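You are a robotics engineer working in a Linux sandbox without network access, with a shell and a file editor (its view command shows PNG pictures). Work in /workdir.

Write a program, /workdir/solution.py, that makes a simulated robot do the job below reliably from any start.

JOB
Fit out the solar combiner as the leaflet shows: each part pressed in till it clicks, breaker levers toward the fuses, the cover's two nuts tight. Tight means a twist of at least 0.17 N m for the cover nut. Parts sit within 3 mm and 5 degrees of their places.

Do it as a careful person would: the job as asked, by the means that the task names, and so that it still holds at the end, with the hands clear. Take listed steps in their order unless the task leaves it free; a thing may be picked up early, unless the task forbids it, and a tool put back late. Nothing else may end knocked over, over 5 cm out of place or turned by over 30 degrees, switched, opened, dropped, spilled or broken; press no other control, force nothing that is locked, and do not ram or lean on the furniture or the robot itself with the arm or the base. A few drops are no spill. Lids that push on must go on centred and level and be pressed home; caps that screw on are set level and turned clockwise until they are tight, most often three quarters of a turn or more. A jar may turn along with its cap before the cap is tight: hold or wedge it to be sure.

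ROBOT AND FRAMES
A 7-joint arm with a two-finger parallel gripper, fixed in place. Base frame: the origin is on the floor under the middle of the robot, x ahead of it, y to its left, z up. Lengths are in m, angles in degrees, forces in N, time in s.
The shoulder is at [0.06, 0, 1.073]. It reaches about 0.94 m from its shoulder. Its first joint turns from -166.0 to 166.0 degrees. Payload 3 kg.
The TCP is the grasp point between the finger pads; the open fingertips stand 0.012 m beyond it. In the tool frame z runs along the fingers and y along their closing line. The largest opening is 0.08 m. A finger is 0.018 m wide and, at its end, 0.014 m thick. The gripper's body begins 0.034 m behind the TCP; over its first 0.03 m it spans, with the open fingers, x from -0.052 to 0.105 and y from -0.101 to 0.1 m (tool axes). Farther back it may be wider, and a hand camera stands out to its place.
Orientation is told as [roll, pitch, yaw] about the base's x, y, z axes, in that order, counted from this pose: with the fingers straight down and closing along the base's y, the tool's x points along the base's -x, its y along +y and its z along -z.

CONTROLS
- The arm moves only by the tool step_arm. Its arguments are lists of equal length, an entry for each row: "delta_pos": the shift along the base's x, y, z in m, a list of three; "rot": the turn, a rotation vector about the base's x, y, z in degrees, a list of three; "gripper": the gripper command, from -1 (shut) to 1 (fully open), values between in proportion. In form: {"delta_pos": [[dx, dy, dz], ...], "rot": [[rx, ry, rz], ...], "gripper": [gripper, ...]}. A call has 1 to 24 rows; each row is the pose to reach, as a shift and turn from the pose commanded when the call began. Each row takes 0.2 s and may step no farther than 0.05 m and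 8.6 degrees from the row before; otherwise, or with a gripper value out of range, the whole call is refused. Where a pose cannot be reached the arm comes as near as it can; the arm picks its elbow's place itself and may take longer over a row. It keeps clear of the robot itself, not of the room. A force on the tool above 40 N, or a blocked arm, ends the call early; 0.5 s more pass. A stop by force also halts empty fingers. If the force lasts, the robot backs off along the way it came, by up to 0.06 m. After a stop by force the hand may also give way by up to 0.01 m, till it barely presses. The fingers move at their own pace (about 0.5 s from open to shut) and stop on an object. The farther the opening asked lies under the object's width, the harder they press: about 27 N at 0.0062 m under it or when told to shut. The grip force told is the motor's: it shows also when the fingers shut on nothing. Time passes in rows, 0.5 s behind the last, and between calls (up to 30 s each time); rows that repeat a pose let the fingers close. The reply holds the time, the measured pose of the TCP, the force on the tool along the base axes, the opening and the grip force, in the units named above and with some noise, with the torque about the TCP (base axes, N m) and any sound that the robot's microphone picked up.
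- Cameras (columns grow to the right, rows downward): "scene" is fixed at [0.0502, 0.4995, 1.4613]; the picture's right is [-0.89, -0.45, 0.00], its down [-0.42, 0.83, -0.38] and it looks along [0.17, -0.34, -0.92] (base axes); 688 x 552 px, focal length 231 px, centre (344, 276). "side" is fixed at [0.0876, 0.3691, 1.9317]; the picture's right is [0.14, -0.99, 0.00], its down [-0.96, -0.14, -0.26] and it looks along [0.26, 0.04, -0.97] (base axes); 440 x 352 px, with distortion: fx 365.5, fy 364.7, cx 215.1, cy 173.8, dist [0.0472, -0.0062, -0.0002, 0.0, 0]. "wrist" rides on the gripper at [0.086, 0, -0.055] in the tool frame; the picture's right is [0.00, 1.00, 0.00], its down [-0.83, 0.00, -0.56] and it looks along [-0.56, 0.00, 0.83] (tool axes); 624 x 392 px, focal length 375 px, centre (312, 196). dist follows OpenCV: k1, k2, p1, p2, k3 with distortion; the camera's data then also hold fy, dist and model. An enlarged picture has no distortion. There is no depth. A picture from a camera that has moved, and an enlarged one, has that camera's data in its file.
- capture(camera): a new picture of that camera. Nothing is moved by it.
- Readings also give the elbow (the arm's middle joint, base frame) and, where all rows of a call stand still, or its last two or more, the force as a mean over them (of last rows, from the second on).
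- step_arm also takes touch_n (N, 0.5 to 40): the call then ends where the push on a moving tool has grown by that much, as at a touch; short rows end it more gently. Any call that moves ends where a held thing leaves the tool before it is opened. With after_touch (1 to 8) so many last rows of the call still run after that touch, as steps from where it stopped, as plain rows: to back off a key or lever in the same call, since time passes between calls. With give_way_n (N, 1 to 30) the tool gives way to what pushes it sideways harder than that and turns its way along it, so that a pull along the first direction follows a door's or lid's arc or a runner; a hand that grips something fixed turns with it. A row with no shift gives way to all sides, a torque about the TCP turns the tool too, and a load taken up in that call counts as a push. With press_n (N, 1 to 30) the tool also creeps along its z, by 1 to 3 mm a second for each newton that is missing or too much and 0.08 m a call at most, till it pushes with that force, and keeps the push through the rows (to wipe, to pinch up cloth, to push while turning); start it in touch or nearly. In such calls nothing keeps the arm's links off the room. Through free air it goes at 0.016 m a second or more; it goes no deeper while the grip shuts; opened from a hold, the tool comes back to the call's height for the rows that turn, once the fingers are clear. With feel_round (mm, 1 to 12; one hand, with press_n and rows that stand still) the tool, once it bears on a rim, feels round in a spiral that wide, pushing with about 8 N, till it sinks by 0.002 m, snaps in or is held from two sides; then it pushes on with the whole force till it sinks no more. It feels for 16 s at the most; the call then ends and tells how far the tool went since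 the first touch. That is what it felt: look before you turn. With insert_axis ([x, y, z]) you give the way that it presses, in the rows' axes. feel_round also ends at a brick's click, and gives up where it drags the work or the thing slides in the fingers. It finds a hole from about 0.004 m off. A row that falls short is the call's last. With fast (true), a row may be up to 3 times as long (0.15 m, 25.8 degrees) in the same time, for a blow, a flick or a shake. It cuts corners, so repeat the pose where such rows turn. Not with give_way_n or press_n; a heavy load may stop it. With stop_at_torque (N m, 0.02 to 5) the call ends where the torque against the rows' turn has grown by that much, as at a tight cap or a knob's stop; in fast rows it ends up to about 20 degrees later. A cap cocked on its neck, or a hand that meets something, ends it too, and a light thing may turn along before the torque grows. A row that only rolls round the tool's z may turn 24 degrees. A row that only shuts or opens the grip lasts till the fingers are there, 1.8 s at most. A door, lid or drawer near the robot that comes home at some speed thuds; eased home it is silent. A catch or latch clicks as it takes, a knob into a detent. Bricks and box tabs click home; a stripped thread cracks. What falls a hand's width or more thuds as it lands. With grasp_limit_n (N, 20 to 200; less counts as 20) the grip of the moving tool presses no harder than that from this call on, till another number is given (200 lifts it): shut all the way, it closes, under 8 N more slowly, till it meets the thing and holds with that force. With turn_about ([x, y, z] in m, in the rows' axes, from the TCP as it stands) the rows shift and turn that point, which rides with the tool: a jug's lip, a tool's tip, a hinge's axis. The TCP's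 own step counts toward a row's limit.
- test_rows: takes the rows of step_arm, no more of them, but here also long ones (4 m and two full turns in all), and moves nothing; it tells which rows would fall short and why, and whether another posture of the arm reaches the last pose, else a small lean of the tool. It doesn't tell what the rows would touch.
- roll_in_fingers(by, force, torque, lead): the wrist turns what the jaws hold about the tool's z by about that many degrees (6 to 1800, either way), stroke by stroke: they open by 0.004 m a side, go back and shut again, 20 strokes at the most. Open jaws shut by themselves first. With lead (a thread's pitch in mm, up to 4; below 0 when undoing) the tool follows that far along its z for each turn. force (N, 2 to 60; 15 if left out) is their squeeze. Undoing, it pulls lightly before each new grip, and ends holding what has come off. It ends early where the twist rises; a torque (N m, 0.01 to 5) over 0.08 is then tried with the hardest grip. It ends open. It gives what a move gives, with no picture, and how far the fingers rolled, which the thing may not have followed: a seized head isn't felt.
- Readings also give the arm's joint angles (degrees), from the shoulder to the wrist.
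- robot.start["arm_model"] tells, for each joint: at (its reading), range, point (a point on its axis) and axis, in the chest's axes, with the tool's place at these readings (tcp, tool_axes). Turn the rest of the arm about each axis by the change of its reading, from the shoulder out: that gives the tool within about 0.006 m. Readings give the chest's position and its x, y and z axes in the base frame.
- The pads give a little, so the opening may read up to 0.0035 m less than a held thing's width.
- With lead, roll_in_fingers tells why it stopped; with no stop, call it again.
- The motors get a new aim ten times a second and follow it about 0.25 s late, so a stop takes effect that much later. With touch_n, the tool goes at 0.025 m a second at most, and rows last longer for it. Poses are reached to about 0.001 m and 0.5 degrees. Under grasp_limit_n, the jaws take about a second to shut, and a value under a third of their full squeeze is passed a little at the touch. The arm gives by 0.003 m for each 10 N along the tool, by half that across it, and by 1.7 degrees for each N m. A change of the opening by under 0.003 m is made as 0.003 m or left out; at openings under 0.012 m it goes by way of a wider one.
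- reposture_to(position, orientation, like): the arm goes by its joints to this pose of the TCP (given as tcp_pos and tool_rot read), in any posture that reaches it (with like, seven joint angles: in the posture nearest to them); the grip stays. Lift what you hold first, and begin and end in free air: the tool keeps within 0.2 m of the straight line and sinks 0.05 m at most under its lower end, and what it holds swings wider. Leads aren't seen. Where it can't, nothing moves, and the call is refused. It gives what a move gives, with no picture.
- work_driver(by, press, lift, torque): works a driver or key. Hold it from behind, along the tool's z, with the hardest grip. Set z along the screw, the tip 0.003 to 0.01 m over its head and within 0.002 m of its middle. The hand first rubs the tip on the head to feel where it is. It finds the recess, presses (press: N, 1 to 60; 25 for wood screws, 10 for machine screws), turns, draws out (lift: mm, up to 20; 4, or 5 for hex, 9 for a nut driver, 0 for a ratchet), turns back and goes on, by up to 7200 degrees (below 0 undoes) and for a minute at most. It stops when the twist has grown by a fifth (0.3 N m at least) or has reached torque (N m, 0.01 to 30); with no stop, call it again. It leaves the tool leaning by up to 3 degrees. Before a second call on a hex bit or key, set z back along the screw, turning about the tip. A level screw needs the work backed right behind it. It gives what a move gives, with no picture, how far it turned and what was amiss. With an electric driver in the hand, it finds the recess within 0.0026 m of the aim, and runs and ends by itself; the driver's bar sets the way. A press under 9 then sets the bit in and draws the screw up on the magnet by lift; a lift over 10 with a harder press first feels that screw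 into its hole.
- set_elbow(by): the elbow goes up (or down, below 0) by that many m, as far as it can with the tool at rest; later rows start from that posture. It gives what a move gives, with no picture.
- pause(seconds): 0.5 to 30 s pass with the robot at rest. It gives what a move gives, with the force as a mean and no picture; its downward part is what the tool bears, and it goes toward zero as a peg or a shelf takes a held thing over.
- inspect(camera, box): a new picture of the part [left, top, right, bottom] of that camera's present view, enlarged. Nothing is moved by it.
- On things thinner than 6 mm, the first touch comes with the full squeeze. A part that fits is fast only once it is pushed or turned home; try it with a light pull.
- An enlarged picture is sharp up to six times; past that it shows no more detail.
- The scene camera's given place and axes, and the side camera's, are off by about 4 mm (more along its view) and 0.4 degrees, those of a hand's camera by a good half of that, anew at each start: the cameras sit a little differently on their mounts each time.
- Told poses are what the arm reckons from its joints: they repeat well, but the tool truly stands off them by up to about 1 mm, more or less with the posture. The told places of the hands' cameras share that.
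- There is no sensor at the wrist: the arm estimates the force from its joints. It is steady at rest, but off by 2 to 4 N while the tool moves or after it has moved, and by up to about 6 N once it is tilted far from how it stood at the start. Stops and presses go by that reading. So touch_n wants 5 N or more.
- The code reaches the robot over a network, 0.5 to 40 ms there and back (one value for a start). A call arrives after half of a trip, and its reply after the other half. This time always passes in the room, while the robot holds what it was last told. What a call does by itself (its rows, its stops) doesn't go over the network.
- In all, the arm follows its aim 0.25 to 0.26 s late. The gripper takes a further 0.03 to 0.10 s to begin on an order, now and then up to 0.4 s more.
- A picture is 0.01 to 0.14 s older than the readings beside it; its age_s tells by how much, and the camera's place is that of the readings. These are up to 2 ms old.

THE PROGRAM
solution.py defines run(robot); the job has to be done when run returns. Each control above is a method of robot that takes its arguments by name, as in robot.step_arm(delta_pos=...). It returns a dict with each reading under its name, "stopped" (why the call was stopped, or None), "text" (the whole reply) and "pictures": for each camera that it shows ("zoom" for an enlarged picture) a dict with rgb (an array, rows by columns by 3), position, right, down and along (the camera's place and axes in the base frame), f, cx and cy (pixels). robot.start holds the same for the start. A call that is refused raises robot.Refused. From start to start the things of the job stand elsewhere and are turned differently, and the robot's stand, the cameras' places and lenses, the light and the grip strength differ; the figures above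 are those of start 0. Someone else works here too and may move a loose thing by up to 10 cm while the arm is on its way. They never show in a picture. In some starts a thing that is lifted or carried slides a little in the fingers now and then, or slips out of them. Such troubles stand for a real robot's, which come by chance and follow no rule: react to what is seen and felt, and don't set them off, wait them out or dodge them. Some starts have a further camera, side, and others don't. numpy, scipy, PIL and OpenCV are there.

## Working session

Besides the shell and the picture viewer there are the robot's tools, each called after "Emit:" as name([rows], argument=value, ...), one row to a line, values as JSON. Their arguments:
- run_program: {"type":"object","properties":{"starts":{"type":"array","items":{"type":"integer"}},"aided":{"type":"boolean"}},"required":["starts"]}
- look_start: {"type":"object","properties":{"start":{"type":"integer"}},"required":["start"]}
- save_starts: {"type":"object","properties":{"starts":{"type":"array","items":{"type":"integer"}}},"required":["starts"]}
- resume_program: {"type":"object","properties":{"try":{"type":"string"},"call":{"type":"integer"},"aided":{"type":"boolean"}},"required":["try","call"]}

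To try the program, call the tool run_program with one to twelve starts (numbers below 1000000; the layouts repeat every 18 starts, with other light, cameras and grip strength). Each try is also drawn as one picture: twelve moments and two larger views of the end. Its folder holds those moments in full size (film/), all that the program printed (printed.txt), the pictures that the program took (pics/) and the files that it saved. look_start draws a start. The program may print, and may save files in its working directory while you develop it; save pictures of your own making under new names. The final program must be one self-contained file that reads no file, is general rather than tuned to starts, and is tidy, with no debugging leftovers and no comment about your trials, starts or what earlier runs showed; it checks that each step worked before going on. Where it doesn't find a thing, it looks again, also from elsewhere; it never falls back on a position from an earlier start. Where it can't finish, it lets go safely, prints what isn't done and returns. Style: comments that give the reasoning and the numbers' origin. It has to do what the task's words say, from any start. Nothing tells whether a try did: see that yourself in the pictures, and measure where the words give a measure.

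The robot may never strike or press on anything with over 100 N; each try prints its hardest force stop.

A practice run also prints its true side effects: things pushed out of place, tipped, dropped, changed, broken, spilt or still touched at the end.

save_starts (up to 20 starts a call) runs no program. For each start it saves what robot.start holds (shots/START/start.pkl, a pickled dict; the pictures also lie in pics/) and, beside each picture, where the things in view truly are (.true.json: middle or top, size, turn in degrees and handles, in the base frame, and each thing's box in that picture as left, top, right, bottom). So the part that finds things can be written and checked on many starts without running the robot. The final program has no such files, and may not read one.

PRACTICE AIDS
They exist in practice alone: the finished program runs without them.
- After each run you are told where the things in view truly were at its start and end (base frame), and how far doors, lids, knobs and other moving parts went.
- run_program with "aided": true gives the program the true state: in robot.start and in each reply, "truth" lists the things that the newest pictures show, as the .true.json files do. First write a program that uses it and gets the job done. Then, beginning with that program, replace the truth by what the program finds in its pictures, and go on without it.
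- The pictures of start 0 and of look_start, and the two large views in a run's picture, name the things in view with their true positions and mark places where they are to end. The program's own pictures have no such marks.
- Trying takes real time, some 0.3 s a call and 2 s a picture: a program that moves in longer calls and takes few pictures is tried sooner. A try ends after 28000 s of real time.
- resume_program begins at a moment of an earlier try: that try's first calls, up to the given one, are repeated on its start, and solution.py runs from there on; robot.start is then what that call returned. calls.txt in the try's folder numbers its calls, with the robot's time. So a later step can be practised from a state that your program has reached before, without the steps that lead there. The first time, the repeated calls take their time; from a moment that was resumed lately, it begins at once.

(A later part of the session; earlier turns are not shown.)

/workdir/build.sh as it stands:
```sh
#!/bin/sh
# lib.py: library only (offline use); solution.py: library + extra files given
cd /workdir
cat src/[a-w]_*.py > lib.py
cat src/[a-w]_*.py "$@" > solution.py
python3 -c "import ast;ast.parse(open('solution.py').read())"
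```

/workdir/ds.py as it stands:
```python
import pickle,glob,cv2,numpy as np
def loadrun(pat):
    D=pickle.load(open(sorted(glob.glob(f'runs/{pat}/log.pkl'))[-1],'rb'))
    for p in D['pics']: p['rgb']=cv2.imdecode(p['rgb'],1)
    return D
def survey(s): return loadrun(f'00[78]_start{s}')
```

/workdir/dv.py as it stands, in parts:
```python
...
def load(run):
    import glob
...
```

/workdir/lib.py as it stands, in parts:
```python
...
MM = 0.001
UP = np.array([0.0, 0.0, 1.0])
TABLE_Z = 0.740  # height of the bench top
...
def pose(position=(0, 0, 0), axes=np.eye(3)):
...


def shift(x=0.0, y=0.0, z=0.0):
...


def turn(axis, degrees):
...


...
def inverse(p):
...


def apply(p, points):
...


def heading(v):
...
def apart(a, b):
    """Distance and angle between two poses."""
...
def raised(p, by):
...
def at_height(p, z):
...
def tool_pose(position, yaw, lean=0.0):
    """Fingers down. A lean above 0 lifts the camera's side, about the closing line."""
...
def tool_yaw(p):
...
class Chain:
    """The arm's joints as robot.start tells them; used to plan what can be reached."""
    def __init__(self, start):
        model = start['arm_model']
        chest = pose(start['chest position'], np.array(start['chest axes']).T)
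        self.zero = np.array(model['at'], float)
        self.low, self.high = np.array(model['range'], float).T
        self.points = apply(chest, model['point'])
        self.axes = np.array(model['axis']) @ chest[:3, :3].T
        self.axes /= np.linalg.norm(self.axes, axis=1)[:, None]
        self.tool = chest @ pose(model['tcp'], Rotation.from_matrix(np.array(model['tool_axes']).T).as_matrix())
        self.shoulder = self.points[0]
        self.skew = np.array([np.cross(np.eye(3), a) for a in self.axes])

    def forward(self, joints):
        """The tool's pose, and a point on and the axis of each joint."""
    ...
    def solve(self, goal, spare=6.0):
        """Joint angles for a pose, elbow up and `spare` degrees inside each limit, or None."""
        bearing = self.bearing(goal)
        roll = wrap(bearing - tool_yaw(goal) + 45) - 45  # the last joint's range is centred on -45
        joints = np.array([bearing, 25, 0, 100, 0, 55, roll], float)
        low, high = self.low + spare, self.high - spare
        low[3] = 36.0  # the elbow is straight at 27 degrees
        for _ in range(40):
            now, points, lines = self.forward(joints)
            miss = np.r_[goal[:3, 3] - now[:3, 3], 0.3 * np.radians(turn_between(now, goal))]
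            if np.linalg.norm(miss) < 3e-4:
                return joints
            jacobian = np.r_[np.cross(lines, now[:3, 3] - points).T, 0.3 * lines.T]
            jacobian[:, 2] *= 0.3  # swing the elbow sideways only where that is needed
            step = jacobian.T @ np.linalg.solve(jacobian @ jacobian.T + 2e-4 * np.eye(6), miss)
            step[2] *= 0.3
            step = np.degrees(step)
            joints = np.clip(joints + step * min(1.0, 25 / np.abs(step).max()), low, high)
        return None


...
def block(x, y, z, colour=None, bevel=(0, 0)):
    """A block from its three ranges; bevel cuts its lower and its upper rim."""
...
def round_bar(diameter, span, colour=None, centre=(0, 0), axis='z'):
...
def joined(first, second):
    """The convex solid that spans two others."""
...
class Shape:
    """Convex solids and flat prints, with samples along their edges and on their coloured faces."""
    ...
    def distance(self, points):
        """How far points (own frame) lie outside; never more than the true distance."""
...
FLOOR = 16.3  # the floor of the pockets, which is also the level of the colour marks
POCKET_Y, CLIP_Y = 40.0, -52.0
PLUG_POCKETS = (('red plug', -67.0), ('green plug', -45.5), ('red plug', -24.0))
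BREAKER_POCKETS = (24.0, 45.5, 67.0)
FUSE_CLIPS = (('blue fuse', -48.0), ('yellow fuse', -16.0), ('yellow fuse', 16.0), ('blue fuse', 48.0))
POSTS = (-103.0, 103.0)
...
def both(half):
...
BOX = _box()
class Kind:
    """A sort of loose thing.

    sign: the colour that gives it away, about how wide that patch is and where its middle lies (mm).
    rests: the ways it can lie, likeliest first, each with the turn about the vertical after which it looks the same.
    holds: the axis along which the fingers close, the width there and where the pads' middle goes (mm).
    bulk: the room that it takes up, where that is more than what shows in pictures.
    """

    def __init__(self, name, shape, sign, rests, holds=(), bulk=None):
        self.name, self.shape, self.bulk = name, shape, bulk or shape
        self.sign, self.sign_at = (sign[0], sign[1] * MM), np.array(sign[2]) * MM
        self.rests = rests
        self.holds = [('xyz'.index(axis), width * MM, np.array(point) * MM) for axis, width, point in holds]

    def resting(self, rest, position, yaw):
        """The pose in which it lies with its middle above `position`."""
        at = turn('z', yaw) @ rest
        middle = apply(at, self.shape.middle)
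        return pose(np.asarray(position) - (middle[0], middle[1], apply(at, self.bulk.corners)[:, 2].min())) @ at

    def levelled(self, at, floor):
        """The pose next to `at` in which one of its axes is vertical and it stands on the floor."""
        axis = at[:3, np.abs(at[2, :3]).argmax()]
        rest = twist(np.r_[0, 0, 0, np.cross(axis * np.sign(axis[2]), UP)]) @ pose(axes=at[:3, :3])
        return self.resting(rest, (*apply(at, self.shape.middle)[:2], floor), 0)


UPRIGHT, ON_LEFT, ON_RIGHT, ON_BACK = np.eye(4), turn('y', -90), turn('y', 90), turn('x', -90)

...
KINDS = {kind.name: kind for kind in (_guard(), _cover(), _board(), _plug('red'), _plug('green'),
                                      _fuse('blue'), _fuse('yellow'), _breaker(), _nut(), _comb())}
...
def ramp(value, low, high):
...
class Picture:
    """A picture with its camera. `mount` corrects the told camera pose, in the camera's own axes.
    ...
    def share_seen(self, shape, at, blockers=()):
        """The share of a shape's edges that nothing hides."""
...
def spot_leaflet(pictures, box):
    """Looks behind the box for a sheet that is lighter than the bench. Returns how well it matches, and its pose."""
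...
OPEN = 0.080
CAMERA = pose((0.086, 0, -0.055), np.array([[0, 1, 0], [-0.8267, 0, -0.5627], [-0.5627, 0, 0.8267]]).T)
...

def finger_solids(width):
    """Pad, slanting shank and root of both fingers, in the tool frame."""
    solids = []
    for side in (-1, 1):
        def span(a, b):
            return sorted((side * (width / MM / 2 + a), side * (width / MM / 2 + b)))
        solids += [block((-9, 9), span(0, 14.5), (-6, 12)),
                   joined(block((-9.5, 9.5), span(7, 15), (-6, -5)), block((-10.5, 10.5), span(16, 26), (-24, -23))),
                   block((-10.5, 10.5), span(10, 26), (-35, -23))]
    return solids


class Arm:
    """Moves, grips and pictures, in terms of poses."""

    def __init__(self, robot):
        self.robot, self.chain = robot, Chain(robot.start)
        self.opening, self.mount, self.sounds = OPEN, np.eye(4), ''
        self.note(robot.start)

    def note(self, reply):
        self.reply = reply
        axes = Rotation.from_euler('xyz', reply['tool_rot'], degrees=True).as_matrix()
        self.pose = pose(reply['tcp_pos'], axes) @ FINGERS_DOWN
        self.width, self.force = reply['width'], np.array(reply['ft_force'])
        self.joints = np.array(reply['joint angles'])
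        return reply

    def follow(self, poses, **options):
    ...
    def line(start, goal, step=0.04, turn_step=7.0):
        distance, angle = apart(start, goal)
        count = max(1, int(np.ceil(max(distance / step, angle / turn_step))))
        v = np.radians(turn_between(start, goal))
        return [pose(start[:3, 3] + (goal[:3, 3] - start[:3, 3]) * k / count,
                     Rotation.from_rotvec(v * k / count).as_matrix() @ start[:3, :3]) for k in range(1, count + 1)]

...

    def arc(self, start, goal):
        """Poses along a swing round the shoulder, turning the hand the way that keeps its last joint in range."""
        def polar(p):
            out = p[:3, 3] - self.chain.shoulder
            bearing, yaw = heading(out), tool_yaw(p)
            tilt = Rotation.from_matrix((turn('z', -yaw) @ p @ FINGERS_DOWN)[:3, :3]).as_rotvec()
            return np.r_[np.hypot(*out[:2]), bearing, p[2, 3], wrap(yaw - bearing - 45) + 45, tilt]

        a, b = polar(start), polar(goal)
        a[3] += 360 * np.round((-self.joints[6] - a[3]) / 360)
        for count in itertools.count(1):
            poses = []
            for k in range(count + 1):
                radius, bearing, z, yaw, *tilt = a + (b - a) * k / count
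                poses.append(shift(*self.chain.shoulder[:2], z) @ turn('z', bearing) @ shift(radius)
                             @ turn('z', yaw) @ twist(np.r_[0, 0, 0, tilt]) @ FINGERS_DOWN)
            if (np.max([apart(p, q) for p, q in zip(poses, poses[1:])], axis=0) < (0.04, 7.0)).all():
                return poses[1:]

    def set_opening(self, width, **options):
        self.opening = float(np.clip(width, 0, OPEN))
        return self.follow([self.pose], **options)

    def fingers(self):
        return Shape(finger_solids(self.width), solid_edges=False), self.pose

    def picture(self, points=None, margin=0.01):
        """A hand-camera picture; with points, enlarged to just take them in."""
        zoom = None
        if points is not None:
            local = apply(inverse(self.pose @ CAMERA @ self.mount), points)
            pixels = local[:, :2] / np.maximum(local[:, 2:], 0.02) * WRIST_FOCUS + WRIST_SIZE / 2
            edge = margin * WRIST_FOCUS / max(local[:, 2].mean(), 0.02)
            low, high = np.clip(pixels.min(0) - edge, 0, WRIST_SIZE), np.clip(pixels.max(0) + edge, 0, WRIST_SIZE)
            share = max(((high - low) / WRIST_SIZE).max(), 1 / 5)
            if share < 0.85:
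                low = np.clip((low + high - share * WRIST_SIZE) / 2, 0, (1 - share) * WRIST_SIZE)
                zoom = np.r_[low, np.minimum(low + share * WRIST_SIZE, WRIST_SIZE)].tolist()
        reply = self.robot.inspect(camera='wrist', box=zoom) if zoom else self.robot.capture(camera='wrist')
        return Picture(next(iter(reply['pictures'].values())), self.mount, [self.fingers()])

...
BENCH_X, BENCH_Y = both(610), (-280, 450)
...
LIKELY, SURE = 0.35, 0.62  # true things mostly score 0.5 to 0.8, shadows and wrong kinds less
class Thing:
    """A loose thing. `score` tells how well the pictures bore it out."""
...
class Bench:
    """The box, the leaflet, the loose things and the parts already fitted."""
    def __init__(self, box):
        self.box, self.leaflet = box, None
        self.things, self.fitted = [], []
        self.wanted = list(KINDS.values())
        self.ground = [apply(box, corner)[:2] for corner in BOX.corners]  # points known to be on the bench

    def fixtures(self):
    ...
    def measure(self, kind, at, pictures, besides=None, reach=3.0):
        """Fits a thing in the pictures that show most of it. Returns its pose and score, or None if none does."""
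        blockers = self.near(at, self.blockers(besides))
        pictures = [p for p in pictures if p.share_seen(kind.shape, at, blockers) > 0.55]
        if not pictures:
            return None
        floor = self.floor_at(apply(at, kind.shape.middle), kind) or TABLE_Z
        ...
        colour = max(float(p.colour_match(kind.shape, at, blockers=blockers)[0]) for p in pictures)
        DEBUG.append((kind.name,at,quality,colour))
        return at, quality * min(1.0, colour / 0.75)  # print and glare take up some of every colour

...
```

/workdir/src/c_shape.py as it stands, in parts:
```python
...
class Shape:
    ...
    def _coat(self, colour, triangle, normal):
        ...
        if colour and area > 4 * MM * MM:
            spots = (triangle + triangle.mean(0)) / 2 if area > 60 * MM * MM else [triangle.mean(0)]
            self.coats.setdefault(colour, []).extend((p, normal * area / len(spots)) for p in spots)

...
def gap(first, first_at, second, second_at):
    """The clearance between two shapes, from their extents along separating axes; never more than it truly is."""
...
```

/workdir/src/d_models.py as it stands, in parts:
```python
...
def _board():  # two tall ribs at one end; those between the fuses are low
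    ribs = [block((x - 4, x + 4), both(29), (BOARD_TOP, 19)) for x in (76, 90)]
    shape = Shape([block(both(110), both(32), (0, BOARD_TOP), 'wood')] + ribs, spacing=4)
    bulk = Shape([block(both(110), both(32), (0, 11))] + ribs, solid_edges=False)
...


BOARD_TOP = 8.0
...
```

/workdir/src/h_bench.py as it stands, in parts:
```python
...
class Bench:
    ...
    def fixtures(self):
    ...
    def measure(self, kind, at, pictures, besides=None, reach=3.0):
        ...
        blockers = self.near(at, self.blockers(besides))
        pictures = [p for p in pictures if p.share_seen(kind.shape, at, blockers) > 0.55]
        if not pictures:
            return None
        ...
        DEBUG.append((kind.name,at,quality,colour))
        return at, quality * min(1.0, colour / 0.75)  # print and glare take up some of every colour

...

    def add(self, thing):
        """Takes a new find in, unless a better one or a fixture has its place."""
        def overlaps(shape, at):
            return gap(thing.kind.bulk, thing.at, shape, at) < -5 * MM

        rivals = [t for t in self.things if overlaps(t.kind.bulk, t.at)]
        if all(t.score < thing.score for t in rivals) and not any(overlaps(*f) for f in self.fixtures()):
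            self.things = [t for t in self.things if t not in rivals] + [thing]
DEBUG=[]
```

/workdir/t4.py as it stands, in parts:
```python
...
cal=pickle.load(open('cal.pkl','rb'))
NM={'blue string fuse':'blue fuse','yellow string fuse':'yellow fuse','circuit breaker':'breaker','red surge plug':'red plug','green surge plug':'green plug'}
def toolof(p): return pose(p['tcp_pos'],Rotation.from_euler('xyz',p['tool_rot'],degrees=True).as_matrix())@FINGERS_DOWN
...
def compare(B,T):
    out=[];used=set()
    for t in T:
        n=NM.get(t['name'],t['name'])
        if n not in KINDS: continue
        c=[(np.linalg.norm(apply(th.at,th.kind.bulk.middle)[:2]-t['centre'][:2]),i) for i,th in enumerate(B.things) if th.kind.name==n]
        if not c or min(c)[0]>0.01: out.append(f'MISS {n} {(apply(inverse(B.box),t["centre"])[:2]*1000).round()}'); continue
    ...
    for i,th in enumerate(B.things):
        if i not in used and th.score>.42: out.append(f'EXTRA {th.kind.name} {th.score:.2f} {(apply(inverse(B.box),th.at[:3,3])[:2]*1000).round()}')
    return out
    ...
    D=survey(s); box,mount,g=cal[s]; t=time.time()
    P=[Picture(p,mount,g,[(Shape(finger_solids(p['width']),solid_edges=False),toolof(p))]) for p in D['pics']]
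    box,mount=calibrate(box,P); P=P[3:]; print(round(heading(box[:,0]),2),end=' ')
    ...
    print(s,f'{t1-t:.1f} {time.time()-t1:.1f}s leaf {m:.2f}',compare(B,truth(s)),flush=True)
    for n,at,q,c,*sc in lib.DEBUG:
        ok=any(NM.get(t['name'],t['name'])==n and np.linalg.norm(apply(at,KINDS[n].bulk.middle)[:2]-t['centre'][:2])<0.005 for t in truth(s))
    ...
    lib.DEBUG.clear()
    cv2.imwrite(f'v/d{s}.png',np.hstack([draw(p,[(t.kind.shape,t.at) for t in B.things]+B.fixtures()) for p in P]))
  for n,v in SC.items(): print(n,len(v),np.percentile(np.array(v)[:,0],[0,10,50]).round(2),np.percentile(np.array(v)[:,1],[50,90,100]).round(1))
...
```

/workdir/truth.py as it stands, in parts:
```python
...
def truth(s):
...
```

```bash
cd /workdir && python3 - <<'EOF'
s=open('src/h_bench.py').read()
a=s.index("    def add(")
s=s[:a]+'''    def add(self, thing):
        """Takes a new find in, unless its place is taken. Dark finds are often shadows, so they give way to all."""
        def overlaps(shape, at):
            return gap(thing.kind.bulk, thing.at, shape, at) < -5 * MM

        there = [t for t in self.things if overlaps(t.kind.bulk, t.at)]
        rivals = [t for t in there if t.kind.sign == thing.kind.sign]
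        if thing.kind.sign[0] == 'dark' and there != rivals or any(overlaps(*f) for f in self.fixtures()):
            return
        if all(t.score < thing.score for t in rivals):
            self.things = [t for t in self.things if t not in rivals] + [thing]
DEBUG=[]
'''
s=s.replace('''        pictures = [p for p in pictures if p.share_seen(kind.shape, at, blockers) > 0.55]
''','''        shares = [p.share_seen(kind.shape, at, blockers) for p in pictures]
        pictures = [p for p, share in zip(pictures, shares) if share > 0.55]
''')
s=s.replace("        return at, quality * min(1.0, colour / 0.75)  # print and glare take up some of every colour","        # Print and glare take up some of every colour. A part of an outline is easier to match than the whole.\n        return at, quality * min(1.0, colour / 0.7) * min(1.0, max(shares) + 0.15)")
open('src/h_bench.py','w').write(s)
s=open('src/c_shape.py').read()
s=s.replace('''            spots = (triangle + triangle.mean(0)) / 2 if area > 60 * MM * MM else [triangle.mean(0)]
''','''            n = int(np.clip(np.sqrt(area) / (7 * MM), 0, 4))
            shares = np.array([(i, j, n - i - j) for i in range(n + 1) for j in range(n + 1 - i)]) + 0.6
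            spots = shares @ triangle / (n + 1.8)
''')
open('src/c_shape.py','w').write(s)
EOF
./build.sh; python3 t4.py | cut -c1-170
```

```text
-44.97 0 2.3 11.1s leaf 0.69 ['EXTRA fuse board 0.50 [-264. -134.]']
-44.87 1 2.2 8.9s leaf 0.66 ['EXTRA fuse board 0.57 [-335.  -75.]']
-44.89 2 2.2 10.0s leaf 0.72 []
-45.06 3 2.4 8.8s leaf 0.69 []
-89.96 4 2.3 9.3s leaf 0.72 ['EXTRA fuse board 0.58 [-269. -120.]']
-90.0 5 2.2 10.0s leaf 0.72 []
-89.63 6 2.5 11.6s leaf 0.66 ['EXTRA fuse board 0.43 [-276. -109.]']
-44.93 7 2.2 12.0s leaf 0.69 ['MISS fuse board [-243. -141.]']
-44.97 8 2.1 9.5s leaf 0.78 ['EXTRA fuse board 0.58 [-274. -135.]']
-89.94 9 2.3 11.7s leaf 0.72 []
-44.95 10 2.3 12.0s leaf 0.75 ['EXTRA fuse board 0.45 [-272. -101.]']
-89.83 11 2.4 8.5s leaf 0.75 ['EXTRA cover nut 0.46 [-166.  122.]']
-44.64 12 2.4 12.0s leaf 0.69 ['MISS comb bar [ -27. -206.]', 'MISS green plug [-333. -181.]', 'EXTRA fuse board 0.46 [-292.  -97.]', 'EXTRA green plug 0.75 [-321. -160.]
-45.1 13 2.3 10.7s leaf 0.50 ['MISS fuse guard [-189.  149.]', 'EXTRA fuse guard 0.46 [-190.  134.]']
-44.96 14 2.3 8.9s leaf 0.72 ['MISS fuse board [-291. -107.]', 'EXTRA fuse board 0.48 [-280. -106.]']
-45.07 15 2.3 10.3s leaf 0.69 []
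-134.84 16 2.4 11.5s leaf 0.66 ['MISS fuse guard [-270.  163.]', 'EXTRA fuse board 0.50 [-318.  -92.]']
-44.75 17 2.3 11.2s leaf 0.74 ['EXTRA fuse board 0.45 [-290.  -11.]']
blue fuse 36 [0.37 0.49 0.65] [1.5 2.6 4.4]
breaker 54 [0.43 0.49 0.61] [0.8 1.5 2.2]
clear cover 18 [0.57 0.62 0.73] [1.2 1.9 2.1]
comb bar 17 [0.48 0.58 0.6 ] [0.8 1.7 1.9]
cover nut 36 [0.44 0.58 0.7 ] [1.  2.  3.1]
fuse guard 16 [0.49 0.57 0.74] [1.1 2.5 3.9]
green plug 17 [0.56 0.6  0.69] [1.  1.7 2. ]
red plug 36 [0.51 0.58 0.69] [1.  2.  2.2]
yellow fuse 36 [0.44 0.47 0.6 ] [1.1 3.1 5. ]
fuse board 7 [0.5  0.51 0.56] [2.5 3.7 4. ]
```

```bash
cd /workdir && python3 - <<'EOF'
s=open('src/d_models.py').read()
s=s.replace("(0, BOARD_TOP), 'wood')] + ribs, spacing=4)","(0, BOARD_TOP), 'wood')], spacing=4)")
open('src/d_models.py','w').write(s)
s=open('src/h_bench.py').read()
s=s.replace("colour / 0.7)","colour / 0.65)")
open('src/h_bench.py','w').write(s)
s=open('t4.py').read()
s=s.replace("and th.score>.42","and th.score>.42 and th.kind.name!='fuse board'").replace("    out=[];used=set()\n","""    out=[];used=set()
    if not any(t['name']=='fuse board' for t in T):
        F=[t for t in T if 'string' in t['name']]
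        if len(F)==4: T=T+[dict(name='fuse board',centre=np.mean([t['centre'] for t in F],0)+turn('z',F[0]['yaw'])[:3,0]*.025)]
""")
open('t4.py','w').write(s)
EOF
./build.sh; (python3 t4.py 0 1 2 3 4 5 6 7 8 & python3 t4.py 9 10 11 12 13 14 15 16 17; wait) | cut -c1-170 | grep "board\|MISS"
```

```text
-44.64 12 2.3 11.1s leaf 0.69 ['MISS comb bar [ -27. -206.]', 'MISS green plug [-333. -181.]', 'EXTRA green plug 0.75 [-321. -160.]']
-45.1 13 2.1 9.6s leaf 0.50 ['MISS fuse guard [-189.  149.]', 'EXTRA fuse guard 0.46 [-190.  134.]']
-134.84 16 2.5 12.0s leaf 0.66 ['MISS fuse guard [-270.  163.]']
fuse board 9 [0.47 0.61 0.68] [1.2 2.  2.4]
fuse board 9 [0.45 0.49 0.64] [1.  2.1 2.7]
```

```bash
cd /workdir
python3 - <<'EOF'
s=open('src/h_bench.py').read()
s=s.replace("        DEBUG.append((kind.name,at,quality,colour))\n","").replace("DEBUG=[]\n","")
s=s.replace("        self.ground = [apply(box, corner)[:2] for corner in BOX.corners]  # points known to be on the bench\n","")
open('src/h_bench.py','w').write(s)
s=open('t4.py').read()
a=s.index("    for n,at,q,c,*sc"); b=s.index("    cv2.imwrite(f'v/d"); s=s[:a]+s[b:]
open('t4.py','w').write(s)
s=open('src/d_models.py').read()
s=s.replace("self.holds = [('xyz'.index(axis), width * MM, np.array(point) * MM) for axis, width, point in holds]","self.holds = [(np.array(line), width * MM, np.array(point) * MM) for line, width, point in holds]")
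import re
s=re.sub(r"\('([xyz])', ([\d.]+), \(0",lambda m:f"({m[1].upper()}, {m[2]}, (0",s)
s=s.replace("UPRIGHT, ON_LEFT","X, Y, Z = np.eye(3)\nUPRIGHT, ON_LEFT",1)
s=s.replace("    return Kind('cover nut', shape, ('dark', 12, (0, 0, 15)), [(UPRIGHT, 0), (ON_BACK, 360)], [(X, 22, (0, 0, 17))])",
"    holds = [(turn('z', angle)[:3, 0], 22, (0, 0, 17)) for angle in range(0, 180, 30)]\n    return Kind('cover nut', shape, ('dark', 12, (0, 0, 15)), [(UPRIGHT, 0), (ON_BACK, 360)], holds)")
s=s.replace("holds: the axis along which","holds: the line along which")
s+='''

class Step:
    """One part and its place in the box (mm).

    entry: how far above its seat it first meets the box. spins: the turns at which it fits.
    short: how far above its seat the fingers must let go, to push it home from above afterwards.
    """

    def __init__(self, name, place, entry, spins=(0, 180), short=0.0):
        self.kind, self.entry, self.short = KINDS[name], entry * MM, short * MM
        self.seats = [pose(np.array(place) * MM) @ turn('z', spin) for spin in spins]


STEPS = ([Step(name, (x, POCKET_Y, FLOOR), 12) for name, x in PLUG_POCKETS]
         + [Step('breaker', (x, POCKET_Y, FLOOR), 12, spins=(0,)) for x in BREAKER_POCKETS]
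         + [Step('comb bar', (BREAKER_POCKETS[1], POCKET_Y + 31, FLOOR + 35.5), 10, short=4)]
         + [Step(name, (x, CLIP_Y, FLOOR + 10), 16) for name, x in FUSE_CLIPS]
         + [Step('fuse guard', (0, CLIP_Y, 8), 28), Step('clear cover', (0, 0, 23), 12)]
         + [Step('cover nut', (x, 0, 98), 9, spins=range(0, 360, 30)) for x in POSTS])
'''
open('src/d_models.py','w').write(s)
s=open('src/b_kin.py').read()
s=s.replace("        low[3] = 36.0  # the elbow is straight at 27 degrees\n","        low[3] = 36.0  # the elbow is straight at 27 degrees\n        low[2], high[2] = -20.0, 20.0  # and it is to stay up\n")
s=s.replace("for _ in range(40):","for _ in range(25):")
open('src/b_kin.py','w').write(s)
s=open('src/g_arm.py').read()
a=s.index("def finger_solids"); b=s.index("class Arm")
s=s[:a]+'''PAD_MIDDLE = 3 * MM  # beyond the TCP


@functools.lru_cache(None)
def _fingers(opening_mm):
    solids = []
    for side in both(1):
        def span(a, b):
            return sorted((side * (opening_mm / 2 + a), side * (opening_mm / 2 + b)))
        solids += [block(both(9), span(0, 14.5), (-6, 12)),  # pad, slanting shank and root
                   joined(block(both(9.5), span(7, 15), (-6, -5)), block(both(10.5), span(16, 26), (-24, -23))),
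                   block(both(10.5), span(10, 26), (-35, -23))]
    return Shape(solids, solid_edges=False)


def fingers(opening):
    return _fingers(round(opening / MM))


# The rest of the hand in the tool frame: palm, housing, a block on one side, the camera and its bracket, the wrist.
BODY = Shape([block(both(19), both(101), (-64, -34)), block(both(32), both(104), (-104, -60)),
              block((-52, -19), both(16), (-81, -45)), block((72, 105), both(14), (-85, -48)),
              block((19, 72), both(14), (-85, -55)), block(both(35), (-80, 103), (-140, -104)),
              round_bar(96, (-270, -104))], solid_edges=False)


'''+s[b:]
s=s.replace("""    def fingers(self):
        return Shape(finger_solids(self.width), solid_edges=False), self.pose

""","").replace("self.mount, [self.fingers()])","self.mount, self.grey, [(fingers(self.width), self.pose)])")
s=s.replace("self.opening, self.mount, self.sounds = OPEN, np.eye(4), ''","self.opening, self.mount, self.grey, self.clicked = OPEN, np.eye(4), None, False")
s=s.replace("        self.joints = np.array(reply['joint angles'])\n","        self.joints = np.array(reply['joint angles'])\n        self.clicked |= 'click' in reply['text']\n")
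open('src/g_arm.py','w').write(s)
s=open('t4.py').read()
s=s.replace("Shape(finger_solids(p['width']),solid_edges=False)","fingers(p['width'])")
open('t4.py','w').write(s)
EOF
cat > src/i_plan.py <<'EOF'


# ---------------------------------------------------------------- planning

# Leans of the hand. Near the bench, the block beside the fingers allows 50 degrees one way and the
# camera 40 the other way. Together they make the quarter turn that stands a lying part up.
LEANS = (0, -10, 10, -20, 20, -30, 30, -40, 50)
HOVER = 0.075  # far enough off for the camera to have the part in the middle of its picture
ROOM = 4 * MM  # least clearance of the hand; the fingers' places are known better, and need 1 mm


class Grasp:
    """grip: the part's pose in the tool frame. opening: that of the fingers on their way to it."""

    def __init__(self, grip, width, opening, cost):
        self.grip, self.width, self.opening, self.cost = grip, width, opening, cost

    def tool(self, at):
        return at @ inverse(self.grip)


def backed_off(tool, by):
    """Half way between straight up and back along the fingers."""
    way = UP - tool[:3, 2]
    return pose(by * way / np.linalg.norm(way)) @ tool


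def lean_of(tool):
    return float(np.degrees(np.arctan2(tool[2, 0], -tool[2, 2])))


def lowest(shape, at):
    return float((shape.corners @ at[2, :3]).min() + at[2, 3] - TABLE_Z)


class Planner:
    """Chooses grasps, resting places on the way, viewpoints and paths."""

    def __init__(self, chain, bench):
        self.chain, self.bench = chain, bench
        # The robot's own column, which the hand must not lean into.
        self.column = (Shape([round_bar(260, (0, 1250))], solid_edges=False), shift(*chain.shoulder[:2]))
        self.ground = [apply(bench.box, corner)[:2] for corner in BOX.corners]

    def obstacles(self, besides=None):
        return self.bench.obstacles(besides) + [self.column]

    @staticmethod
    def room(tool, opening, obstacles):
        """The hand's clearance from these obstacles."""
        tips = fingers(opening)
        return min(min(gap(BODY, tool, *other), gap(tips, tool, *other) + ROOM - MM) for other in obstacles)

    def strain(self, tool, obstacles):
        """How near the wrist is to the ends of its travel (0 to 1); None if the arm cannot hold this pose."""
        joints = self.chain.solve(tool)
        if joints is None:
            return None
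        _, points, _ = self.chain.forward(joints)
        forearm = np.linspace(points[5], points[3], 8)  # a link about 0.07 m in radius
        if forearm[:, 2].min() < TABLE_Z + 0.08 or any(shape.distance(apply(inverse(at), forearm)).min() < 0.075
                                                      for shape, at in obstacles if shape is not self.column[0]):
            return None
        return float(ramp(np.minimum(joints - self.chain.low, self.chain.high - joints)[4:].min(), 30, 5))

    def rate(self, tools, width, margins, obstacles):
        """Cost and opening for passing through these poses with the fingers as open as fits; None if none does."""
        for margin in margins:
            opening = min(OPEN, width + 2 * margin * MM)
            room = self.room(tools[0], opening, obstacles)
            if room >= ROOM:
                room = min([room] + [self.room(tool, opening, obstacles) for tool in tools[1:]])
            if room >= ROOM:
                strains = [self.strain(tool, obstacles) for tool in (tools[0], tools[-1])]
                if None in strains:
                    return None
                return max(strains) + ramp(room, 15 * MM, ROOM) + (1 - margin / margins[0]), opening
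        return None

    def grasps(self, kind, at, obstacles):
        """The ways to take a thing that lies at `at`, best first."""
        beneath = [(t.kind.bulk, t.at) for t in self.bench.things if t.kind.name == 'fuse board'
                   and gap(kind.bulk, at, t.kind.bulk, t.at) < 0] + [(kind.bulk, at)]
        found = []
        for line, width, point in kind.holds:
            line = at[:3, :3] @ line
            for side, lean in itertools.product(both(90), LEANS) if abs(line[2]) < 0.3 else ():
                tool = tool_pose(apply(at, point), heading(line) + side, lean) @ shift(z=-PAD_MIDDLE)
                tips, lift = fingers(width + 8 * MM), 0.0
                while lift < 7.5 * MM:  # a leaning hand holds a flat thing above its middle
                    lifted = raised(tool, lift)
                    lack = 1.3 * MM - min(lowest(tips, lifted), lowest(BODY, lifted) - MM,
                                          *(gap(tips, lifted, *other) for other in beneath))
                    if lack < 0:
                        break
                    lift += max(lack, 0.4 * MM)
                if lift >= 7.5 * MM or gap(BODY, lifted, kind.bulk, at) < ROOM:
                    continue
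                way = [backed_off(lifted, by) for by in (0, 0.02, 0.045, HOVER)]
                rated = self.rate(way, width, (11, 7, 4), obstacles)
                if rated:
                    found.append(Grasp(inverse(lifted) @ at, width, rated[1], rated[0] + abs(lean) / 25))
        return sorted(found, key=lambda grasp: grasp.cost)

    def putting(self, grasp, goal, obstacles):
        """Cost and opening for letting go of the part at `goal`; None if the hand cannot."""
        tool = grasp.tool(goal)
        if abs(tool[2, 1]) > 0.3 or not -46 < lean_of(tool) < 56:
            return None
        if lowest(BODY, tool) < 2 * MM or lowest(fingers(grasp.width), tool) < 0.5 * MM:
            return None
        rated = self.rate([raised(tool, by) for by in (0, 0.03, 0.09)], grasp.width, (5, 3, 1.6), obstacles)
        return rated and (rated[0] + abs(lean_of(tool)) / 12, rated[1])

    def best_move(self, grasps, goals, obstacles):
        """The cheapest grasp and goal that go together, as (cost, grasp, goal), or None."""
        best = None
        for grasp, goal in itertools.product(grasps, goals):
            if best and grasp.cost >= best[0]:
                break
            rated = self.putting(grasp, goal, obstacles)
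            if rated and (best is None or grasp.cost + rated[0] < best[0]):
                best = (grasp.cost + rated[0], grasp, goal)
        return best

    def free_spots(self, kind, near, obstacles, count=6):
        """Places to put a thing down: roomy, in easy reach, and between things that are known to be on the bench."""
        self.ground += [apply(t.at, t.kind.shape.middle)[:2] for t in self.bench.things if t.score > SURE]
        edges = ConvexHull(self.ground).equations
        grid = np.array(list(itertools.product(range(*BENCH_X, 15), range(*BENCH_Y, 15), [5]))) * MM
        spots = apply(self.bench.box, grid)
        spots = spots[(spots[:, :2] @ edges[:, :2].T + edges[:, 2]).max(1) < -0.02]
        room = np.min([shape.distance(apply(inverse(at), spots)) for shape, at in obstacles], axis=0)
        room -= np.hypot(*np.sort(kind.bulk.high - kind.bulk.low)[1:]) / 2
        reach = np.linalg.norm(spots[:, :2] - self.chain.shoulder[:2], axis=1)
        cost = (4 * ramp(room, 0.09, 0) + 2 * np.linalg.norm(spots - near, axis=1)
                + 3 * ramp(reach, 0.62, 0.80) + 3 * ramp(reach, 0.45, 0.30))
        chosen = []
        for k in np.argsort(cost):
            if room[k] > 5 * MM and all(np.linalg.norm(spots[k] - other) > 0.07 for other in chosen):
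                chosen.append(np.r_[spots[k, :2], TABLE_Z])
                if len(chosen) == count:
                    break
        return chosen

    def next_move(self, thing, seats):
        """How to take a thing and where to put it: in its seat if one move can do that, else on the bench,
        standing up or lying, so that the next move or the one after it can. Returns (grasp, goal) or None."""
        kind, obstacles = thing.kind, self.obstacles(thing)
        middle = apply(thing.at, kind.shape.middle)
        start = kind.levelled(thing.at, TABLE_Z)
        start = raised(start, middle[2] - apply(start, kind.shape.middle)[2])
        spots = self.free_spots(kind, middle, obstacles)

        def onward(at, stops):
            grasps = self.grasps(kind, at, obstacles)
            if not stops:
                return self.best_move(grasps, seats, obstacles)
            lying = pose(axes=at[:3, :3])
            rests = [lying] if at[2, 2] > 0.9 or stops > 1 else [lying, UPRIGHT] if kind.name == 'comb bar' else [UPRIGHT]
            for spot, rest in itertools.product(spots if at is start else spots[:3], rests[:1]):
                goals = [kind.resting(rest, spot, yaw) for yaw in range(0, 360, 20)]
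                moves = [move for move in (self.best_move(grasps, [goal], obstacles) for goal in goals) if move]
                options = []
                for move in sorted(moves, key=lambda move: move[0]):
                    rest_of_way = onward(move[2], stops - 1)
                    if rest_of_way:
                        options.append((move[0] + rest_of_way[0], *move[1:]))
                        if len(options) == (4 if stops == 1 and at is start else 1):
                            break
                if options:
                    return min(options, key=lambda move: move[0])
            return None

        for stops in range(3):
            move = onward(start, stops)
            if move:
                return move[1:]
        return None

    def viewpoint(self, target, distance, prefer=lambda eye: 0.0):
        """A pose within reach from which the camera sees `target` from well above. prefer: rates the camera's place."""
        bearing, obstacles, options = heading(target - self.chain.shoulder), self.obstacles(), []
        for lean, swing in itertools.product((24, 12, 0, -12, -24), range(-90, 181, 30)):
            tool = Arm.viewpoint(target, bearing + swing, distance, lean)
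            cost = abs(lean - 18) / 30 + abs(swing) / 150 - prefer((tool @ CAMERA)[:3, 3])
            options.append((cost, tool))
        for _, tool in sorted(options, key=lambda option: option[0]):
            if self.room(tool, OPEN, obstacles) > 0.02 and self.strain(tool, obstacles) is not None:
                return tool
        return None

    def path(self, start, goal, opening, load=None):
        """Up, across and down, no higher than gives hand and load 0.02 m of room. load: (shape, grip)."""
        obstacles = self.obstacles()

        def room(tool):
            least = min(self.room(tool, opening, obstacles), lowest(BODY, tool), lowest(fingers(opening), tool))
            if load:
                at = tool @ load[1]
                least = min(least, lowest(load[0], at), *(gap(load[0], at, *other) for other in obstacles))
            return least

        best = (-1.0, None)
        for height in np.arange(min(start[2, 3], goal[2, 3]), TABLE_Z + 0.42, 0.02):
            a, b = (at_height(p, max(p[2, 3], height)) for p in (start, goal))
            least = min(room(a), room(b))
            if least > best[0]:
                across = self.across(a, b)
                least = min(least, *map(room, across))
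            if least > best[0]:
                best = (least + MM, [p for p in Arm.line(start, a) if a[2, 3] > start[2, 3] + MM] + across
                        + [p for p in Arm.line(b, goal, 0.025) if b[2, 3] > goal[2, 3] + MM])
            if least > 0.02:
                break
        return best[1]

    def across(self, start, goal):
        """A swing round the shoulder; by way of an upright hand in easy reach where the arm cannot follow it."""
        poses = self.chain.arc(start, goal)
        if all(self.chain.solve(p, spare=2.0) is not None for p in poses[1:-1:3]):
            return poses
        middle = poses[len(poses) // 2]
        via = shift(*self.chain.shoulder[:2], middle[2, 3]) @ turn('z', self.chain.bearing(middle)) @ shift(0.55)
        via = tool_pose(via[:3, 3], tool_yaw(middle))
        return self.chain.arc(start, via) + self.chain.arc(via, goal)
EOF
python3 - <<'EOF'
s=open('/workdir/src/g_arm.py').read()
a=s.index("    def arc("); b=s.index("    def set_opening")
arc=s[a:b]; s=s[:a]+s[b:]
open('/workdir/src/g_arm.py','w').write(s)
arc=arc.replace("self.chain.shoulder","self.shoulder").replace("        a[3] += 360 * np.round((-self.joints[6] - a[3]) / 360)\n","")
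arc=arc.replace("""        for count in itertools.count(1):
""","""        distance, angle = apart(start, goal)
        for count in itertools.count(max(1, int(distance / 0.04), int(max(angle, abs(b[1] + b[3] - a[1] - a[3])) / 7))):
""")
s=open('/workdir/src/b_kin.py').read()
open('/workdir/src/b_kin.py','w').write(s+"\n"+arc.rstrip()+"\n")
EOF
./build.sh
cat > t9.py <<'EOF'
# offline planning over all layouts with true poses
from t4 import *
def bench_from_truth(s):
    D=survey(s); box,mount,g=cal[s]
    P=[Picture(p,mount,g,[(fingers(p['width']),toolof(p))]) for p in D['pics']]
    B=Bench(box); B.leaflet=spot_leaflet(P[3:],box)[1]
    T=truth(s)
    F=[t for t in T if 'string' in t['name']]
    for t in T:
        n=NM.get(t['name'],t['name'])
        if n not in KINDS or n=='fuse board': continue
        K=KINDS[n]; rest=K.rests[0][0]; c=np.array(t['centre']); z=TABLE_Z+(.008 if 'string' in t['name'] else 0)
        if 'plug' in n or 'comb' in n:
            best=max(((B.measure(K,K.resting(rest,(*c[:2],z),t['yaw']+d),P[3:]) or (None,0),d) for d in (0,90,180,270)),key=lambda r:r[0][1])
            at=K.resting(rest,(*c[:2],z),t['yaw']+best[1]+(180*FLIP if 'plug' in n else 0))
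        else: at=K.resting(rest,(*c[:2],z),t['yaw'])
        B.things.append(Thing(K,at,.8))
    c=np.mean([t['centre'] for t in F],0)+turn('z',F[0]['yaw'])[:3,0]*.025
    B.things.append(Thing(KINDS['fuse board'],pose((*c[:2],TABLE_Z))@turn('z',F[0]['yaw']),.8))
    return B
FLIP=int(sys.argv[1])
for s in map(int,sys.argv[2:]):
    B=bench_from_truth(s); PL=Planner(Chain(start(s)),B); out=[]; t0=time.time()
    for st in STEPS:
        c=[t for t in B.things if t.kind is st.kind]
        if not c: out.append(st.kind.name+' none'); continue
        th=c[0]; seats=[raised(B.box@x,st.short) for x in st.seats]; txt=st.kind.name.split()[-1][:4]+':'
        for k in range(4):
            mv=PL.next_move(th,seats)
            if not mv: txt+='FAIL'; break
            g,goal=mv; txt+=f'{lean_of(g.tool(th.at)):.0f}>{lean_of(g.tool(goal)):.0f} '.replace('-0','0').replace('0>0 ','.') if 0 else f'{round(lean_of(g.tool(th.at)))}>{round(lean_of(g.tool(goal)))},'
            th.at=goal
            if any(goal is x for x in seats): break
        B.things.remove(th); th.at=B.box@st.seats[0]; B.fitted.append(th)
        if not txt.endswith(':0>0,'): out.append(txt)
    print(s,f'{time.time()-t0:.0f}s',' '.join(out),flush=True)
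EOF
timeout 500 python3 t9.py 0 0 4
```

```text
(no output)
```

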